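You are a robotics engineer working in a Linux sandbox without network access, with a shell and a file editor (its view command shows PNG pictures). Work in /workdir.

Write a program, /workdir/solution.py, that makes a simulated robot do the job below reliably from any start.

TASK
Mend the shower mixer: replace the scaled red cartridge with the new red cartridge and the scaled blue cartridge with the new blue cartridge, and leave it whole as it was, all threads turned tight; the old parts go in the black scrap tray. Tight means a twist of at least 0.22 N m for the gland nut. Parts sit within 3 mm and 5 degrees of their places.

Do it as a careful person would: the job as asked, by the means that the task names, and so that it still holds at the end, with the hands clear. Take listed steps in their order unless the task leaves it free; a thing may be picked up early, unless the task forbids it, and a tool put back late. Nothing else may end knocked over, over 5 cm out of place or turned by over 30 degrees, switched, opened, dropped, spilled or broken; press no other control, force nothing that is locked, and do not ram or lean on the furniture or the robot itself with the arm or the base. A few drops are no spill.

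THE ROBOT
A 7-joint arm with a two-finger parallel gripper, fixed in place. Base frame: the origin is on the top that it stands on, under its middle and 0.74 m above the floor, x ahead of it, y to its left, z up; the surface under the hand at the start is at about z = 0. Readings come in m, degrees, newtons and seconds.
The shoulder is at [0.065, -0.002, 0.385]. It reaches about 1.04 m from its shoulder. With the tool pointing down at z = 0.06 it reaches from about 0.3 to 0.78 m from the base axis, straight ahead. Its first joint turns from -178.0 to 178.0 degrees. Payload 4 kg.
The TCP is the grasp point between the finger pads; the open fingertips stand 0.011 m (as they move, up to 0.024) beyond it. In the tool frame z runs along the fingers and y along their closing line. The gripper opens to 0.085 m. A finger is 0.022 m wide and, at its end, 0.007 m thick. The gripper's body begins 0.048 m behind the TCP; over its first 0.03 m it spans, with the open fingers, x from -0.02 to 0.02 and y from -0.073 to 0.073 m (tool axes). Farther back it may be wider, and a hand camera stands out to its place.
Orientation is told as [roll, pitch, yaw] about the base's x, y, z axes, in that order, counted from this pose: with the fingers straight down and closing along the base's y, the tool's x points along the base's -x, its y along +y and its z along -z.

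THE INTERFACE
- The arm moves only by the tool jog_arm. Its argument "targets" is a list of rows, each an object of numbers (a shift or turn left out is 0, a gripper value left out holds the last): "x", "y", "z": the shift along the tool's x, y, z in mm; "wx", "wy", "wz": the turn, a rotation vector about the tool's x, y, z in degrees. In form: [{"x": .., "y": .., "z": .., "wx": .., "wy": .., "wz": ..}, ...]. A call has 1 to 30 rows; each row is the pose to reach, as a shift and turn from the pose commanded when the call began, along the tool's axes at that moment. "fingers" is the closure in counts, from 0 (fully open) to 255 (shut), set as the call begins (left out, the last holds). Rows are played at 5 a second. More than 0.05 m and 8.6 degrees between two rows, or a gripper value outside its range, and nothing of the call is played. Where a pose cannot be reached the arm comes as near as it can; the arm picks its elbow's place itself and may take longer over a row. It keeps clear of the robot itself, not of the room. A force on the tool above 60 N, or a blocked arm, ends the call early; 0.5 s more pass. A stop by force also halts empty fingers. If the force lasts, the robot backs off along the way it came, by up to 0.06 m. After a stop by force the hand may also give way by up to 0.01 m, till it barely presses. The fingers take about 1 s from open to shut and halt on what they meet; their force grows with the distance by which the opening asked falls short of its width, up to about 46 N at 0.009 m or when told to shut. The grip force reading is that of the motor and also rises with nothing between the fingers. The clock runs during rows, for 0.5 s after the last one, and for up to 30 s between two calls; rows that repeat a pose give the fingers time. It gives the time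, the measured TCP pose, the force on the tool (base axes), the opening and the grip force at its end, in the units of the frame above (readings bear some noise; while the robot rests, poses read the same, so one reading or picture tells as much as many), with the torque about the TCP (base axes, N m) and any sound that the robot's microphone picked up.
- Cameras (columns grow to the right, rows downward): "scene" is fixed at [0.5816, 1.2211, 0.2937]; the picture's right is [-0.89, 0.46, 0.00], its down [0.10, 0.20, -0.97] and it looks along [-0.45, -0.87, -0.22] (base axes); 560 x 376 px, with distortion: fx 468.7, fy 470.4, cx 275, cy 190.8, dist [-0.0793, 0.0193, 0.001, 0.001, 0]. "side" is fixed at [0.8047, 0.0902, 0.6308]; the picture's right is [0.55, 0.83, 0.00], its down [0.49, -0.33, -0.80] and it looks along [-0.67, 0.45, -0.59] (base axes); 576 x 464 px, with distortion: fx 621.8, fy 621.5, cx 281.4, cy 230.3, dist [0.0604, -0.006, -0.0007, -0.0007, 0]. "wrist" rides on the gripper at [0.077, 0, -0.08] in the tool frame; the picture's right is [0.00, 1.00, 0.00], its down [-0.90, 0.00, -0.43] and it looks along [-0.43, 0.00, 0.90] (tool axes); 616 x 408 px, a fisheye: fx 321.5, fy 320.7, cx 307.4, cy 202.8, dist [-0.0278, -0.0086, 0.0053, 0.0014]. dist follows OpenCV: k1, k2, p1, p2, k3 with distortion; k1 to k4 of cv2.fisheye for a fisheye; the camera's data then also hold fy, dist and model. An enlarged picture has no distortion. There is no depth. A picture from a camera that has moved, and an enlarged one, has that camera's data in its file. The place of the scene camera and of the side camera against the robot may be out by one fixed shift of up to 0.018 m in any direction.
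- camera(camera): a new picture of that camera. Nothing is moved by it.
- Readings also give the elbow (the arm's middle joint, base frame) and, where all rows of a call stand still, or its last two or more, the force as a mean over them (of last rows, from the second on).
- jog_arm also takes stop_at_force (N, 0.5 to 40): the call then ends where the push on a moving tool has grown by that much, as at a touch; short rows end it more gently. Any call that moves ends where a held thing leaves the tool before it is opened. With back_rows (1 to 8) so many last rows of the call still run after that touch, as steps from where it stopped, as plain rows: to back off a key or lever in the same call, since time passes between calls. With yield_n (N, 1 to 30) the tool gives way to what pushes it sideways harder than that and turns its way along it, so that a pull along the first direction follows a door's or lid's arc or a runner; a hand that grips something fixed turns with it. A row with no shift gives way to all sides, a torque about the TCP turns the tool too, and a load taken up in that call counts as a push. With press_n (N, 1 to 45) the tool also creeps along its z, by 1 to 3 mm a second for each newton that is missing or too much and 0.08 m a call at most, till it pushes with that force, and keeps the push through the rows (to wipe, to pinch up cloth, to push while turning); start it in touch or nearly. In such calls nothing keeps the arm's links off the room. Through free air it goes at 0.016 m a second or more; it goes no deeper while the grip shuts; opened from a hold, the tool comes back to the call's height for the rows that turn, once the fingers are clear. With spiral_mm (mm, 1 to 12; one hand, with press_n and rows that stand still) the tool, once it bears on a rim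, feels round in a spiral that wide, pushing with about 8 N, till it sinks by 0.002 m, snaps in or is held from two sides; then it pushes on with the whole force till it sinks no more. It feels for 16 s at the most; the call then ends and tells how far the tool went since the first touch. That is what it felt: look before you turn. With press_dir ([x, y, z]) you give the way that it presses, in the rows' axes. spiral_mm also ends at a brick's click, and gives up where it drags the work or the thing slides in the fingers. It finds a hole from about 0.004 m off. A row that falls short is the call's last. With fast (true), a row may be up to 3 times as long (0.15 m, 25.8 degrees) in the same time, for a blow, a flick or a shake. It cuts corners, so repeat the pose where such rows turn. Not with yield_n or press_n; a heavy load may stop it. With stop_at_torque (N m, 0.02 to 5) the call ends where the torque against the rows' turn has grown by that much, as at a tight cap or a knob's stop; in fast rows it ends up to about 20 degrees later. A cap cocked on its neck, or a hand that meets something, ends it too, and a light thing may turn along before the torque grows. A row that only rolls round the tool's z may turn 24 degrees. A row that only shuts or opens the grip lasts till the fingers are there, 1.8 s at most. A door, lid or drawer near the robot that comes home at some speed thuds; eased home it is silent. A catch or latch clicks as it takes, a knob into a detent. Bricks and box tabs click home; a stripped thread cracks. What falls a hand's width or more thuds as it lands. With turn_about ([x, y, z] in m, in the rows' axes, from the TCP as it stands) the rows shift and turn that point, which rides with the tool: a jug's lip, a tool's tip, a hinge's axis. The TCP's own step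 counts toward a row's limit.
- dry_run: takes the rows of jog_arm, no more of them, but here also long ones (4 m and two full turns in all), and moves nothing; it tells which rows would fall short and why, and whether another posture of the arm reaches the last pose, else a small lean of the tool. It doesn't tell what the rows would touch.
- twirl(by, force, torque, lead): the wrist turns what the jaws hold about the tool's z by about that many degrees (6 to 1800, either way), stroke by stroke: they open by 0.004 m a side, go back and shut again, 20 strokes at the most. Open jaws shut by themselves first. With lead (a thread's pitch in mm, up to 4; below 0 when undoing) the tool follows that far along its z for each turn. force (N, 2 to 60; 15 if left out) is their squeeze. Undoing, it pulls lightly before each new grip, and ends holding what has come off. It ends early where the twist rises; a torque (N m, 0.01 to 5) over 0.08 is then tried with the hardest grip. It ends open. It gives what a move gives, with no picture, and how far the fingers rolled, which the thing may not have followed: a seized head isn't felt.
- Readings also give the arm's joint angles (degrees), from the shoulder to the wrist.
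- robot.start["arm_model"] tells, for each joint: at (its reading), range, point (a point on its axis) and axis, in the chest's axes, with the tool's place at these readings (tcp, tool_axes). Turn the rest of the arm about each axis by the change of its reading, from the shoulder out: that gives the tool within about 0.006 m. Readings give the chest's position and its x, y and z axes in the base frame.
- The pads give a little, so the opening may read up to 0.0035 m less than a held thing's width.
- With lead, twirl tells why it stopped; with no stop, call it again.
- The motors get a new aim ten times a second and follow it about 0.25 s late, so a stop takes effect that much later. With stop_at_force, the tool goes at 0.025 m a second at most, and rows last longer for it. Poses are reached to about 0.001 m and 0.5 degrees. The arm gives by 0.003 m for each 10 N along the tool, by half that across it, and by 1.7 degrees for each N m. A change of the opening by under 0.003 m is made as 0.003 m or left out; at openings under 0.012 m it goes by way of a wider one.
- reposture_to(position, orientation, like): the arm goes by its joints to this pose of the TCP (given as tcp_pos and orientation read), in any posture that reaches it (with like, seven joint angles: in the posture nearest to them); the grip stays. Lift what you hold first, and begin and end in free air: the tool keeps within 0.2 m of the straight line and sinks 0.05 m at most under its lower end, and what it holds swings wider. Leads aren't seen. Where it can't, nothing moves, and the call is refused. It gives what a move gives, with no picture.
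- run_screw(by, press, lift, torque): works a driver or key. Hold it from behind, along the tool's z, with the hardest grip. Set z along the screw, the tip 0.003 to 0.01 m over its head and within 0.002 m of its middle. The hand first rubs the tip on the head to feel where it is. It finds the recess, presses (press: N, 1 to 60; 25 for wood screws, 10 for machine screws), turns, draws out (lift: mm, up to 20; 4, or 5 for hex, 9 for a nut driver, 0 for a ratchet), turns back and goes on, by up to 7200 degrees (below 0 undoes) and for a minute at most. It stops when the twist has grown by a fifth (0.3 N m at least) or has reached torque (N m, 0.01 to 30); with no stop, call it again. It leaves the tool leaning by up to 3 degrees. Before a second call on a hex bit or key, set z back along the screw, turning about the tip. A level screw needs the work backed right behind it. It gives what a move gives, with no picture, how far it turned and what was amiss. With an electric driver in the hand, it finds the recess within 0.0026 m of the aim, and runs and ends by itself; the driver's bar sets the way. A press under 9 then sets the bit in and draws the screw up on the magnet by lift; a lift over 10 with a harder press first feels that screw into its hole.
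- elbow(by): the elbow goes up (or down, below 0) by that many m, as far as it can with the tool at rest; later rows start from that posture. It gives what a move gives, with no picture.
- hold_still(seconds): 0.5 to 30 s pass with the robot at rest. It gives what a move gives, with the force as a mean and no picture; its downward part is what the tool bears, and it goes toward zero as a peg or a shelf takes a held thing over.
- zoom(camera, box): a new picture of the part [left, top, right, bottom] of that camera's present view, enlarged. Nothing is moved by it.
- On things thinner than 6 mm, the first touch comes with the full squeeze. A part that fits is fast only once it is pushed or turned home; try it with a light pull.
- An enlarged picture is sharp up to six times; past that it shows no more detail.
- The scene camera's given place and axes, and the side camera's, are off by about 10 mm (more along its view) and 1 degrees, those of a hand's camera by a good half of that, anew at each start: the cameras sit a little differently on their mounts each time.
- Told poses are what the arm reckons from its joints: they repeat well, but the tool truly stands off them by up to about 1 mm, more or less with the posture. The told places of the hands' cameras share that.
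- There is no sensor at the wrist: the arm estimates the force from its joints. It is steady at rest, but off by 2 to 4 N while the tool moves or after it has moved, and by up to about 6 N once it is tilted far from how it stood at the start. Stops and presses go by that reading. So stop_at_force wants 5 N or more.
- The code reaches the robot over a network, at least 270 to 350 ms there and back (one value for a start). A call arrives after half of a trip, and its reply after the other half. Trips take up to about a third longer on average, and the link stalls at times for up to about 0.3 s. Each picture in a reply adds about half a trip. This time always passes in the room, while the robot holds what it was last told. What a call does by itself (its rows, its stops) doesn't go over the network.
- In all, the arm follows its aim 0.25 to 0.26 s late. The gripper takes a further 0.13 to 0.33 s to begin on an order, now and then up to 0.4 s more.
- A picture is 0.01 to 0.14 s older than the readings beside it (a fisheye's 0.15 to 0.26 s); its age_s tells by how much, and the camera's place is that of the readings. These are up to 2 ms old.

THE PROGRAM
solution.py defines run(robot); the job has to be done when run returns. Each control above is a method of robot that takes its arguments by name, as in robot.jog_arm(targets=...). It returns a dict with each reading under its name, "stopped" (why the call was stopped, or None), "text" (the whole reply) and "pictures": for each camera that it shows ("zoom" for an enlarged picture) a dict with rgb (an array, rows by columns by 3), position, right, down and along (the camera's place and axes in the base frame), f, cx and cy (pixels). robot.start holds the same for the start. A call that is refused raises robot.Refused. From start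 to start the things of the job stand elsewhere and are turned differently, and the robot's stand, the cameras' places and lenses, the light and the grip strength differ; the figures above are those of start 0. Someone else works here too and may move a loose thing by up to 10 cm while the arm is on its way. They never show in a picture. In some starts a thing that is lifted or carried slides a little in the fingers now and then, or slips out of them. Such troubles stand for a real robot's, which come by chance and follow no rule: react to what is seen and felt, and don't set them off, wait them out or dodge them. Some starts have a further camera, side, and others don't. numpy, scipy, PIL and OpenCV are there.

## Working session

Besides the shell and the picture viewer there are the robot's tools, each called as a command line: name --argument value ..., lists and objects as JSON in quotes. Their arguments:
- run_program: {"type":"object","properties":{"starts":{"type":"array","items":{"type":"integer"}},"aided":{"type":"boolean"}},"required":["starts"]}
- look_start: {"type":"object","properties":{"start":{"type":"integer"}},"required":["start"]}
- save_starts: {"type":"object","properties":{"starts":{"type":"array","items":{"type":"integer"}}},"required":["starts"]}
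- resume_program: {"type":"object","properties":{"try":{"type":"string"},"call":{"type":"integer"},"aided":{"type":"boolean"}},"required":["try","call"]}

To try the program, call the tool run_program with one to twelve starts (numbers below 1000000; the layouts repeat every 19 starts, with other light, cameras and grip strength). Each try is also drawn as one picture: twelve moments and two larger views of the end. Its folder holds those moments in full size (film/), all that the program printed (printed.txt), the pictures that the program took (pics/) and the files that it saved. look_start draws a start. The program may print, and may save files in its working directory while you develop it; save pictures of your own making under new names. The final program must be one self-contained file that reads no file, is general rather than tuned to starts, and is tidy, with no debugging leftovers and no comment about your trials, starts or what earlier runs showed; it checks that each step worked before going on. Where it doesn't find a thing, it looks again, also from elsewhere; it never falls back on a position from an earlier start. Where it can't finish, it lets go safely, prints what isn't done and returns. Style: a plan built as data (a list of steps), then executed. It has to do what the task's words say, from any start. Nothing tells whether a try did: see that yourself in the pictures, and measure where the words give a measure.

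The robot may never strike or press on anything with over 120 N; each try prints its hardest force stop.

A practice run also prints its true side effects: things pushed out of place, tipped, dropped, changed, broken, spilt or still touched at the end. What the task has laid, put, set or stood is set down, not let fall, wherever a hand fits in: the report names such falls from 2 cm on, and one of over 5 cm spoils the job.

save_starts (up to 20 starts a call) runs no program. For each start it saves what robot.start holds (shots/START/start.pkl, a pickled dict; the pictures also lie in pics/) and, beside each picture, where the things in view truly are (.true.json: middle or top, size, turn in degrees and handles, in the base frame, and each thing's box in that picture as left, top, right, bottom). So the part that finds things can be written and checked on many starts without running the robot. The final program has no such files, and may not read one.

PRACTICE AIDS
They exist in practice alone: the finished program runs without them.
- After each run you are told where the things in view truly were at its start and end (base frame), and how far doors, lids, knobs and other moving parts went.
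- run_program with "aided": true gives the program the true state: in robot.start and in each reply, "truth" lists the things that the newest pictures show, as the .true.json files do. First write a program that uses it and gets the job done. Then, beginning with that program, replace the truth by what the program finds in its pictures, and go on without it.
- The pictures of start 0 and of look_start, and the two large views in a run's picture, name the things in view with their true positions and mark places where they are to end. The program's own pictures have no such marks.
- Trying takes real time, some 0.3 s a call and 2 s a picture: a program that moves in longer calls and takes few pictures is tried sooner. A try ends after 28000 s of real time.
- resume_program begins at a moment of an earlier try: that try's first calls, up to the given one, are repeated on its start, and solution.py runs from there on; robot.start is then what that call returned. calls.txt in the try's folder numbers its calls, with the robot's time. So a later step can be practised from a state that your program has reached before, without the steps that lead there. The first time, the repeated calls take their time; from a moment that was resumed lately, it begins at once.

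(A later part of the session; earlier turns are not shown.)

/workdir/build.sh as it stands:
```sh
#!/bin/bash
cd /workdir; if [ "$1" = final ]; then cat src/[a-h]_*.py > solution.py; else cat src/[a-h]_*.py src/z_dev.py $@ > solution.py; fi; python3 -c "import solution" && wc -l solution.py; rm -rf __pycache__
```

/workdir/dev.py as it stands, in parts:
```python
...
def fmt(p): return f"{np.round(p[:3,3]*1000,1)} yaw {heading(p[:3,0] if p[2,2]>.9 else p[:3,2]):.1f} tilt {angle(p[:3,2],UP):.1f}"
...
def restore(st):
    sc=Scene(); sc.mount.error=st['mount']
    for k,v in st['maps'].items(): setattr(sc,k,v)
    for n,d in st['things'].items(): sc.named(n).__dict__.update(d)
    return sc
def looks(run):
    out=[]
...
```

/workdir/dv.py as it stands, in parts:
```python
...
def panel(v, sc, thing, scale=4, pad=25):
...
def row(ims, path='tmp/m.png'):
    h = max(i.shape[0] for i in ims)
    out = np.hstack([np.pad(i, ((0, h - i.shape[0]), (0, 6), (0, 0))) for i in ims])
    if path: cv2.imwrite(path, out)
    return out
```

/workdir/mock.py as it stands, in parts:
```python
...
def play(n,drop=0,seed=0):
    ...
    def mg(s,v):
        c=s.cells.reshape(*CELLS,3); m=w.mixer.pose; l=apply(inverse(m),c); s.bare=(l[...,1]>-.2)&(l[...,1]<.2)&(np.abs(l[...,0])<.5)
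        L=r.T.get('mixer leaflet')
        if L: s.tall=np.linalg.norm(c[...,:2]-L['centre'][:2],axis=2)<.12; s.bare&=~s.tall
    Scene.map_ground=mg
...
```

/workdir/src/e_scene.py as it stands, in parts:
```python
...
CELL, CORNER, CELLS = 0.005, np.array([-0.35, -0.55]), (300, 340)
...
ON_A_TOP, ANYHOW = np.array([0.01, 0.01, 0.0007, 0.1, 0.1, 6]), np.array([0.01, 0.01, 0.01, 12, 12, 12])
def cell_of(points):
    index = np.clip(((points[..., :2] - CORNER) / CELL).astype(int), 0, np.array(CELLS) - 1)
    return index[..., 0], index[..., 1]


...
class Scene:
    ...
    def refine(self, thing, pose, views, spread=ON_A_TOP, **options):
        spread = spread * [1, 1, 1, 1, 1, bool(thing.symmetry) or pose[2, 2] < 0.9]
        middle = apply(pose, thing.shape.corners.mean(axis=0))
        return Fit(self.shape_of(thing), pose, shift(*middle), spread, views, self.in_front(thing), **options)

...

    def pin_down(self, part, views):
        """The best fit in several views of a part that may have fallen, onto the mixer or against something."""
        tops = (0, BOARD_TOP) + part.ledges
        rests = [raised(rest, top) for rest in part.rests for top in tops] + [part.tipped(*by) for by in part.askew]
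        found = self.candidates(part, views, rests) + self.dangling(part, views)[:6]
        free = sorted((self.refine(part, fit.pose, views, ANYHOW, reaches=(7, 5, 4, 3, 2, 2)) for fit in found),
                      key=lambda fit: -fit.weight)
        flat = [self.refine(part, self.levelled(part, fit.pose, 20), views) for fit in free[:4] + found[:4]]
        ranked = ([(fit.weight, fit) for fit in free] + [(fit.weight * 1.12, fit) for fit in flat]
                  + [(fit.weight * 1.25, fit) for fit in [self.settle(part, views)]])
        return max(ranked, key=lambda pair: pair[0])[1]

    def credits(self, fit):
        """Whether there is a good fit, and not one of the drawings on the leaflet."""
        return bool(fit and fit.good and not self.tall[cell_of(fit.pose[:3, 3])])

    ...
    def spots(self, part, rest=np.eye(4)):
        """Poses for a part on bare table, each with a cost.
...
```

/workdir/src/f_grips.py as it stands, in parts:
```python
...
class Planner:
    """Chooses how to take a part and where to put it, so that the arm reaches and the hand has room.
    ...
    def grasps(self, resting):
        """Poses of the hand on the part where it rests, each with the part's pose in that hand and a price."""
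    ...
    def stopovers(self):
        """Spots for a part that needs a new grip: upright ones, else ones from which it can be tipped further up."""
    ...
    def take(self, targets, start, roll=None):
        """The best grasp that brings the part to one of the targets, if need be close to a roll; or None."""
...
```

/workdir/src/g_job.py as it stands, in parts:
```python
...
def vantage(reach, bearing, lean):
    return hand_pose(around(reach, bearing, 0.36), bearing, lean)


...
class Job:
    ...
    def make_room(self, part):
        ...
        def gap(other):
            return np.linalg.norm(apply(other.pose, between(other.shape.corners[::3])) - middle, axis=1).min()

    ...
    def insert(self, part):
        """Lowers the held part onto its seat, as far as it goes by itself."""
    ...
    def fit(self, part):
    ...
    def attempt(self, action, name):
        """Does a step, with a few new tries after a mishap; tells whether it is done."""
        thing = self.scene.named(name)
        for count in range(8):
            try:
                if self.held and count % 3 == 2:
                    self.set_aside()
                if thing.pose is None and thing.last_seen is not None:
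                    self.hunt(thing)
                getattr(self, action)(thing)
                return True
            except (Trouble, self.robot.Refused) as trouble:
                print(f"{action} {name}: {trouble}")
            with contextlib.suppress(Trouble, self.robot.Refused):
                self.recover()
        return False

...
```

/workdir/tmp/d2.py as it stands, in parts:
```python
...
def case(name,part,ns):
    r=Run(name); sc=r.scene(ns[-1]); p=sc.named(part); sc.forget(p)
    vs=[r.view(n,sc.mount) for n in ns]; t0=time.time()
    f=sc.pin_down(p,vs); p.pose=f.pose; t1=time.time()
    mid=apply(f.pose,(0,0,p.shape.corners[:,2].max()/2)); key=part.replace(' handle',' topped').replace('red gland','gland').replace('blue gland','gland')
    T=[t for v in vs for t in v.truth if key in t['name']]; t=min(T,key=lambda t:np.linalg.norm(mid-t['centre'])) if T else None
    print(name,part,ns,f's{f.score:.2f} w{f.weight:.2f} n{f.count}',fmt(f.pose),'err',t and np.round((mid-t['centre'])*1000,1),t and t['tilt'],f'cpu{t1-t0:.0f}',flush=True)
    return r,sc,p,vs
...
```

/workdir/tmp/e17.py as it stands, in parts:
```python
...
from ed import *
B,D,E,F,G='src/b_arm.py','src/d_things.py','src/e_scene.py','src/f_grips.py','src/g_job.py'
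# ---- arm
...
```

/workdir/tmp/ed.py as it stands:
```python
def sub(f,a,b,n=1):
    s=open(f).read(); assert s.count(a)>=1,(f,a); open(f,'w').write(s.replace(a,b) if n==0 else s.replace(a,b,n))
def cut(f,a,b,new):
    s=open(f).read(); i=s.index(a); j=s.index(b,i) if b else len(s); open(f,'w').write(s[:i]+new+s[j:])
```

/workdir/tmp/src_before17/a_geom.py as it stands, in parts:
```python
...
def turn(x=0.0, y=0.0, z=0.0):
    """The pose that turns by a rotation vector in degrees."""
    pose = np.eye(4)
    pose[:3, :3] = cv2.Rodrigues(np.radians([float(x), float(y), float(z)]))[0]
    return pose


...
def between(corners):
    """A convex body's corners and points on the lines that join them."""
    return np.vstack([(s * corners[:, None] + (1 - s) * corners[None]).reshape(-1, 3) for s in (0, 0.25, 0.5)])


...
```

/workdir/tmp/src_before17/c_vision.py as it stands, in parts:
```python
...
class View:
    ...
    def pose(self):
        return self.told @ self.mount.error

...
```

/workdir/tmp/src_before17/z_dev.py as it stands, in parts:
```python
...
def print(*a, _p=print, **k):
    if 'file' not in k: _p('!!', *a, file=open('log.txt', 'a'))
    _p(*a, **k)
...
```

```bash
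cd /workdir; python3 - <<'EOF'
import sys; sys.path.insert(0,'tmp')
from ed import *
G='src/g_job.py'
sub(G,'between(other.shape.corners[::3])','between(other.shape.corners)')
sub(G,'if self.held and count % 3 == 2:','if self.held and (self.held is not thing or count % 3 == 2):')
sub('dev.py','''    for n,d in st['things']''','''    if sc.tall.any(): sc.shelter=ndimage.distance_transform_edt(~sc.tall)*CELL
    for n,d in st['things']''')
sub('dv.py','''        return sc
    def view''','''        if sc.tall.any(): sc.shelter = ndimage.distance_transform_edt(~sc.tall) * CELL
        return sc
    def view''')
sub('mock.py','s.bare&=~s.tall','s.bare&=~s.tall; s.shelter=ndimage.distance_transform_edt(~s.tall)*CELL')
EOF
./build.sh; grep -n 'EXAMINED\|^!!\|DROP' runs/016_start314/log.txt | head -12 | cut -c1-260
cat > tmp/d5.py <<'EOF'
import sys; sys.path.insert(0,'tmp')
from d2 import *
r,sc,p,vs=case('016_start314','red gland nut',(102,104,107))
row([panel(v,sc,p) for v in vs])
P=Planner(sc,p); start=vantage(.5,45,0)
g=list(P.grasps(p.pose)); print(len(g))
for T in (sc.spots(p),P.stopovers(),None):
    c=P.take(T,start); print(c and (fmt(c[0]), np.round(c[1],3)))
EOF
timeout 500 python3 -u tmp/d5.py
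```

```text
1937 solution.py
26:  DROP red handle [253.2, 419.9, 145.0] y82.5 t0.0 in mixer frame [-35.0, 63.0, 145.0]
28:!! remove red handle: dropped on purpose
35:  EXAMINED red handle s0.80 w1.49 n652 [196.9, 461.8, -0.1] y-0.0 t0.0 [{'centre': [0.196, 0.462, 0.018], 'yaw': 82.0, 'tilt': 0}]
87:  DROP red gland nut [310.1, 388.8, 145.0] y104.9 t0.1 in mixer frame [-50.0, 0.0, 145.0]
88:!! remove red gland nut: dropped on purpose
100:  EXAMINED red gland nut NONE [{'centre': [0.316, 0.387, 0.099], 'yaw': -119.0, 'tilt': 57}, {'centre': [0.335, 0.485, 0.06], 'yaw': 75.0, 'tilt': 0}]
115:  EXAMINED red gland nut s0.40 w0.39 n459 [711.5, 488.7, 21.8] y-90.1 t85.4 [{'centre': [0.316, 0.387, 0.099], 'yaw': -119.0, 'tilt': 57}, {'centre': [0.335, 0.485, 0.06], 'yaw': 75.0, 'tilt': 0}]
128:  EXAMINED red gland nut NONE [{'centre': [0.316, 0.387, 0.099], 'yaw': -119.0, 'tilt': 57}, {'centre': [0.335, 0.485, 0.06], 'yaw': 75.0, 'tilt': 0}]
141:  EXAMINED red gland nut NONE [{'centre': [0.316, 0.387, 0.099], 'yaw': -119.0, 'tilt': 57}, {'centre': [0.335, 0.485, 0.06], 'yaw': 75.0, 'tilt': 0}]
154:  EXAMINED red gland nut NONE [{'centre': [0.316, 0.387, 0.099], 'yaw': -119.0, 'tilt': 57}, {'centre': [0.335, 0.485, 0.06], 'yaw': 75.0, 'tilt': 0}]
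167:  EXAMINED red gland nut NONE [{'centre': [0.316, 0.387, 0.099], 'yaw': -119.0, 'tilt': 57}, {'centre': [0.335, 0.485, 0.06], 'yaw': 75.0, 'tilt': 0}]
180:  EXAMINED red gland nut NONE [{'centre': [0.316, 0.387, 0.099], 'yaw': -119.0, 'tilt': 57}, {'centre': [0.335, 0.485, 0.06], 'yaw': 75.0, 'tilt': 0}]
016_start314 red gland nut (102, 104, 107) s0.46 w0.49 n447 [308.  389.2  92.9] yaw -11.9 tilt 56.2 err [0.9 0.3 0. ] 57 cpu30
208
('[329.1 384.8 107.4] yaw 168.1 tilt 123.8', array([[ 0.866,  0.5  ,  0.   ,  0.   ],
       [ 0.5  , -0.866,  0.   ,  0.   ],
       [ 0.   , -0.   , -1.   ,  0.026],
       [ 0.   ,  0.   ,  0.   ,  1.   ]]))
('[329.1 384.8 107.4] yaw 168.1 tilt 123.8', array([[ 0.866,  0.5  ,  0.   ,  0.   ],
       [ 0.5  , -0.866,  0.   ,  0.   ],
       [ 0.   , -0.   , -1.   ,  0.026],
       [ 0.   ,  0.   ,  0.   ,  1.   ]]))
('[320.8 388.2 111.7] yaw -83.0 tilt 169.8', array([[ 0.433,  0.25 ,  0.866, -0.014],
       [ 0.5  , -0.866,  0.   , -0.   ],
       [ 0.75 ,  0.433, -0.5  ,  0.018],
       [ 0.   ,  0.   ,  0.   ,  1.   ]]))
```

View /workdir/tmp/m.png

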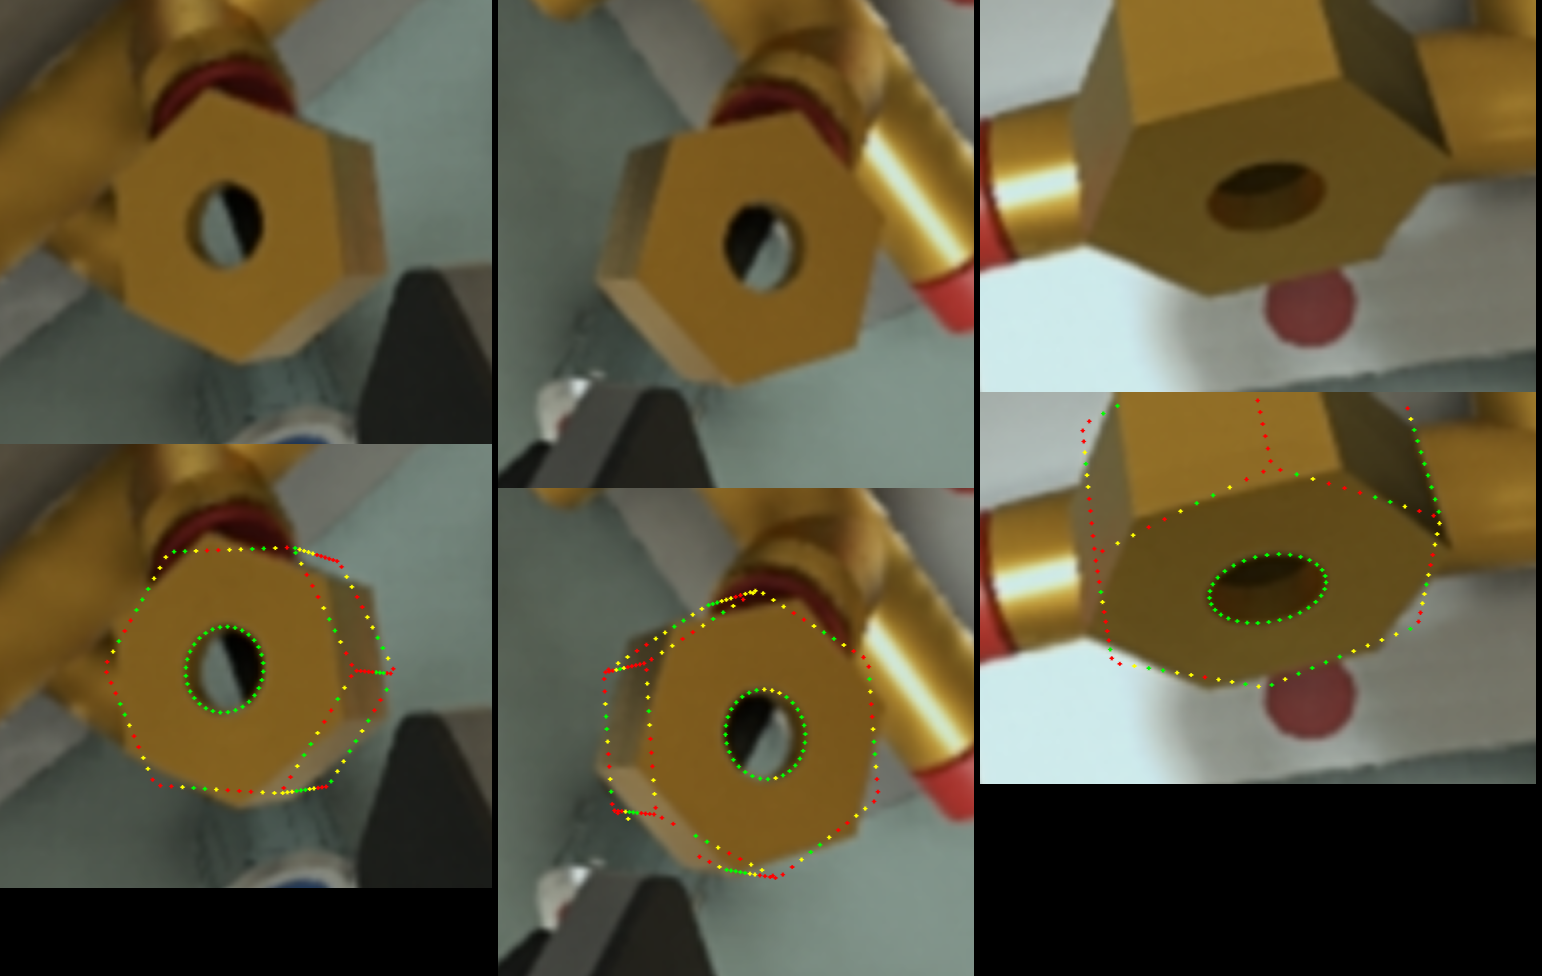

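```bash
cd /workdir; python3 - <<'EOF'
import sys; sys.path.insert(0,'tmp')
from ed import *
E='src/e_scene.py'
cut(E,'        free = sorted((self.refine(part, fit.pose, views, ANYHOW','        flat = [','''        free = self.unbound(part, [fit.pose for fit in found], views)
        if isinstance(part, Nut):
            spun = [fit.pose @ turn(z=spin) for fit in free[:3] for spin in range(0, 60, 12)]
            free = self.unbound(part, spun, views)
''')
sub(E,'''    def pin_down(self, part, views):''','''    def unbound(self, part, poses, views):
        """Fits near some poses that may tilt any way, the likeliest first."""
        fits = [self.refine(part, pose, views, ANYHOW, reaches=(7, 5, 4, 3, 2, 2)) for pose in poses]
        return sorted(fits, key=lambda fit: -fit.weight)

    def pin_down(self, part, views):''')
EOF
sed -i 's/^row.*//' tmp/d5.py; timeout 550 python3 -u tmp/d5.py & timeout 550 python3 -u tmp/d2.py; wait
```

```text
015_start197 cover plate (269, 272, 275) s0.80 w1.44 n517 [233.7 491.3  14.1] yaw -11.9 tilt 177.0 err [-0.   0.3 -0.9] 176 cpu29
016_start314 red gland nut (102, 104, 107) s0.94 w1.91 n464 [307.8 388.8  93. ] yaw -10.7 tilt 56.5 err [0.8 0.1 0.1] 57 cpu35
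304
('[329.1 384.8 107.4] yaw 169.3 tilt 123.5', array([[ 0.866,  0.5  ,  0.   ,  0.   ],
       [ 0.5  , -0.866,  0.   ,  0.   ],
       [-0.   , -0.   , -1.   ,  0.026],
       [ 0.   ,  0.   ,  0.   ,  1.   ]]))
('[329.1 384.8 107.4] yaw 169.3 tilt 123.5', array([[ 0.866,  0.5  ,  0.   ,  0.   ],
       [ 0.5  , -0.866,  0.   ,  0.   ],
       [-0.   , -0.   , -1.   ,  0.026],
       [ 0.   ,  0.   ,  0.   ,  1.   ]]))
('[322.7 382.6 110.9] yaw 115.5 tilt 155.2', array([[ 0.612,  0.354,  0.707, -0.011],
       [ 0.5  , -0.866,  0.   ,  0.   ],
       [ 0.612,  0.354, -0.707,  0.021],
       [ 0.   ,  0.   ,  0.   ,  1.   ]]))
015_start197 cover plate (277, 280, 283) s0.77 w1.49 n601 [233.9 490.7  14.3] yaw -29.4 tilt 173.2 err [ 0.4 -0.5 -0.7] 176 cpu62
015_start206 new red cartridge (112, 114, 117) s0.75 w1.33 n439 [562.  432.9  30.4] yaw -119.0 tilt 110.8 err [-0.8  0.3  1. ] 110 cpu12
015_start206 new red cartridge (120, 123, 126) s0.69 w1.16 n433 [561.  433.3  29.1] yaw -117.3 tilt 110.5 err [-1.   0.2 -0.2] 110 cpu15
015_start206 new red cartridge (145, 148, 151) s0.72 w1.25 n433 [562.7 432.6  28.9] yaw -119.0 tilt 110.5 err [-0.1 -0.  -0.4] 110 cpu16
015_start198 blue gland nut (233, 236, 239) s0.80 w1.51 n459 [536.  392.7   0.2] yaw 78.5 tilt 0.0 err [-1.  -0.3  0.2] 0 cpu23
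015_start198 blue gland nut (241, 244, 247) s0.88 w0.58 n126 [537.4 391.6  -0.1] yaw 18.0 tilt 0.0 err [ 0.4 -1.4 -0.1] 0 cpu10
015_start198 red handle (335, 337, 340) s0.71 w1.22 n430 [599.1 206.5  21.1] yaw -122.1 tilt 90.4 err [-0.5 -0.8 -0. ] 90 cpu23
015_start204 cover plate (272, 275, 278) s0.84 w1.61 n928 [334.5 446.7   0.2] yaw 75.1 tilt 0.0 err [ 0.5 -0.3  0.2] 0 cpu69
015_start192 red gland nut (128, 130, 133) s0.81 w1.51 n503 [382.6 550.6   1. ] yaw 23.5 tilt 0.0 err [ 0.6 -0.4  1. ] 0 cpu29
```

```bash
cd /workdir; (timeout 560 python3 -u mock.py q 0 0 1 2 3 4 5 6 7 8 9 > tmp/mk1.txt 2>&1 &  timeout 560 python3 -u mock.py q 0 10 11 12 13 14 15 16 17 18 > tmp/mk2.txt 2>&1; wait); cat tmp/mk1.txt tmp/mk2.txt | cut -c1-200
```

```text
The mixer is mended.
0 t 768 calls 259 pics 55 cpu 16 worst [np.float64(0.009), 9, 150] []
The mixer is mended.
1 t 764 calls 259 pics 55 cpu 13 worst [np.float64(0.009), 9, 150] []
The mixer is mended.
2 t 763 calls 259 pics 57 cpu 18 worst [np.float64(0.037), 9, 151] []
     down new blue cartridge [217.9 217.5  17.3] yaw -0.0 tilt 99.5 lean 0
The mixer is mended.
3 t 839 calls 279 pics 61 cpu 43 worst [np.float64(0.02), 9, 154] []
The mixer is mended.
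4 t 764 calls 259 pics 55 cpu 20 worst [np.float64(0.034), 9, 150] []
The mixer is mended.
5 t 771 calls 259 pics 57 cpu 18 worst [np.float64(0.01), 9, 153] []
The mixer is mended.
6 t 767 calls 260 pics 55 cpu 21 worst [np.float64(0.013), 9, 150] []
The mixer is mended.
7 t 769 calls 260 pics 55 cpu 16 worst [np.float64(0.027), 9, 152] []
The mixer is mended.
8 t 770 calls 259 pics 55 cpu 10 worst [np.float64(0.029), 9, 154] []
The mixer is mended.
9 t 762 calls 259 pics 55 cpu 13 worst [np.float64(0.01), 9, 150] []
The mixer is mended.
10 t 766 calls 259 pics 55 cpu 14 worst [np.float64(0.04), 9, 150] []
The mixer is mended.
11 t 768 calls 260 pics 55 cpu 11 worst [np.float64(0.02), 9, 150] []
The mixer is mended.
12 t 774 calls 260 pics 56 cpu 15 worst [np.float64(0.007), 9, 150] []
The mixer is mended.
13 t 766 calls 259 pics 55 cpu 20 worst [np.float64(0.021), 9, 151] []
The mixer is mended.
14 t 771 calls 259 pics 55 cpu 26 worst [np.float64(0.007), 9, 154] []
The mixer is mended.
15 t 766 calls 259 pics 56 cpu 24 worst [np.float64(0.018), 9, 152] []
The mixer is mended.
16 t 765 calls 259 pics 55 cpu 17 worst [np.float64(0.042), 9, 150] []
The mixer is mended.
17 t 768 calls 259 pics 56 cpu 14 worst [np.float64(0.018), 9, 151] []
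The mixer is mended.
18 t 765 calls 259 pics 55 cpu 20 worst [np.float64(0.007), 9, 150] []
```

```bash
cd /workdir; (timeout 500 python3 -u tmp/n6.py 5 400 'red gland nut' 'blue handle' 'new blue cartridge' 'cover plate' 'red handle' > tmp/n6.txt 2>&1 &  timeout 500 python3 -u mock.py q 0.004 40 41 42 43 44 45 46 47 > tmp/mk2.txt 2>&1; wait); cat tmp/n6.txt | cut -c1-160; grep -v '^  ' tmp/mk2.txt | cut -c1-200
```

```text
ok   204 red handle k1 r0.65 yaw-39: [0>0 t90 r0.64] [30>60 t0 r0.67] seat 22s
ok   202 cover plate k2 r0.50 yaw87: [35>55 t90 r0.55] [55>35 t0 r0.68] seat 11s
ok   205 red gland nut k1 r0.36 yaw-2: [30>30 t90 r0.76] [60>30 t0 r0.55] seat 10s
ok   198 red handle k2 r0.55 yaw-72: [30>60 t90 r0.62] [35>55 t0 r0.59] seat 25s
ok   192 red handle k2 r0.73 yaw84: [55>35 t90 r0.58] [30>60 t0 r0.65] seat 39s
ok   192 red handle k2 r0.57 yaw109: [50>40 t90 r0.58] [30>60 t0 r0.65] seat 25s
ok   197 red gland nut k2 r0.49 yaw25: [0>0 t180 r0.54] [60>30 t90 r0.59] [40>50 t0 r0.58] seat 32s
ok   190 red gland nut k2 r0.75 yaw-16: [10>10 t180 r0.72] [60>30 t90 r0.69] [41>60 t0 r0.69] seat 20s
ok   204 new blue cartridge k1 r0.80 yaw37: [25>15 t100 r0.38] [40>60 t0 r0.69] seat 9s
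ok   198 red gland nut k1 r0.34 yaw13: [41>60 t0 r0.48] seat 7s
ok   190 blue handle k2 r0.48 yaw-85: [50>40 t90 r0.35] [40>50 t0 r0.48] seat 14s
ok   205 blue handle k1 r0.58 yaw23: [0>0 t90 r0.56] [30>60 t0 r0.59] seat 11s
ok   207 blue handle k1 r0.53 yaw12: [30>60 t0 r0.57] seat 4s
ok   204 blue handle k1 r0.74 yaw-32: [14>10 t90 r0.50] [35>55 t0 r0.50] seat 11s
ok   204 red handle k2 r0.78 yaw-155: [60>30 t90 r0.64] [30>60 t0 r0.63] seat 17s
ok   206 new blue cartridge k1 r0.72 yaw45: [15>15 t100 r0.65] [40>60 t0 r0.66] seat 11s
ok   199 red gland nut k1 r0.69 yaw83: [0>0 t90 r0.33] [40>50 t0 r0.68] seat 8s
ok   205 blue handle k1 r0.57 yaw88: [15>15 t90 r0.56] [30>60 t0 r0.59] seat 13s
ok   197 blue handle k1 r0.65 yaw-98: [36>55 t0 r0.68] seat 6s
ok   204 blue handle k1 r0.50 yaw-9: [30>60 t0 r0.52] seat 6s
ok   194 red gland nut k2 r0.55 yaw37: [30>60 t90 r0.59] [60>35 t0 r0.58] seat 20s
ok   206 blue handle k2 r0.70 yaw-153: [0>0 t180 r0.55] [60>30 t90 r0.58] [35>55 t0 r0.58] seat 38s
ok   199 red gland nut k1 r0.59 yaw-52: [30>30 t90 r0.32] [30>60 t0 r0.50] seat 9s
ok   198 red handle k1 r0.62 yaw-81: [40>50 t0 r0.59] seat 11s
ok   204 cover plate k2 r0.69 yaw60: [0>0 t180 r0.31] [40>50 t90 r0.56] [60>30 t0 r0.55] seat 28s
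The mixer is mended.
2 t 762 calls 259 pics 55 cpu 23 worst [np.float64(0.037), 9, 150] []
The mixer is mended.
3 t 803 calls 269 pics 58 cpu 33 worst [np.float64(0.02), 9, 155] []
The mixer is mended.
4 t 765 calls 259 pics 55 cpu 14 worst [np.float64(0.034), 9, 150] []
fit new red cartridge: the load slipped
The mixer is mended.
5 t 813 calls 271 pics 63 cpu 28 worst [np.float64(0.01), 9, 153] []
The mixer is mended.
6 t 766 calls 260 pics 56 cpu 20 worst [np.float64(0.013), 9, 154] []
fit new blue cartridge: the load slipped
The mixer is mended.
7 t 810 calls 271 pics 62 cpu 18 worst [np.float64(0.027), 9, 154] []
remove cover plate: the load slipped
remove cover plate: the cover plate is nowhere in sight
remove cover plate: the cover plate is nowhere in sight
remove cover plate: the cover plate is nowhere in sight
remove cover plate: the cover plate is nowhere in sight
remove cover plate: the cover plate is nowhere in sight
remove cover plate: the cover plate is nowhere in sight
remove cover plate: the cover plate is nowhere in sight
Not done: remove cover plate; remove red gland nut; scrap scaled red cartridge; fit new red cartridge; fit red gland nut; tighten red gland nut; remove blue gland nut; scrap scaled blue cartridge; fit
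8 t 278 calls 82 pics 60 cpu 8 worst [np.float64(0.015), 9, 110] ['cover plate', 'red handle', 'scaled red cartridge', 'new red cartridge', 'blue handle', 'scaled blue cartridge', 'new blue cartridge'
The mixer is mended.
9 t 764 calls 259 pics 56 cpu 18 worst [np.float64(0.01), 9, 155] []
```

```bash
cd /workdir; python3 - <<'EOF'
import sys; sys.path.insert(0,'tmp')
from ed import *
E='src/e_scene.py'
sub(E,'''        """Whether there is a good fit, and not one of the drawings on the leaflet."""
        return bool(fit and fit.good and not self.tall[cell_of(fit.pose[:3, 3])])''','''        """Whether there is a good fit; one on the leaflet has to be better than its drawings can be."""
        return bool(fit and fit.good and (fit.score > 0.68 or not self.tall[cell_of(fit.pose[:3, 3])]))''')
EOF
./build.sh; timeout 300 python3 -u mock.py q 0.004 46 | cut -c1-200
```

```text
1944 solution.py
   DROP cover plate [477.1 -68.1  10. ] yaw -106.9 tilt 180.0 0.42 -9
remove cover plate: the load slipped
     down cover plate [ 687.5 -217.5   10. ] yaw 104.0 tilt 180.0 lean 15
     down cover plate [ 658.8 -182.7   95. ] yaw -105.0 tilt 90.0 lean 50
The mixer is mended.
8 t 890 calls 293 pics 68 cpu 72 worst [np.float64(0.025), 9, 153] []
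```

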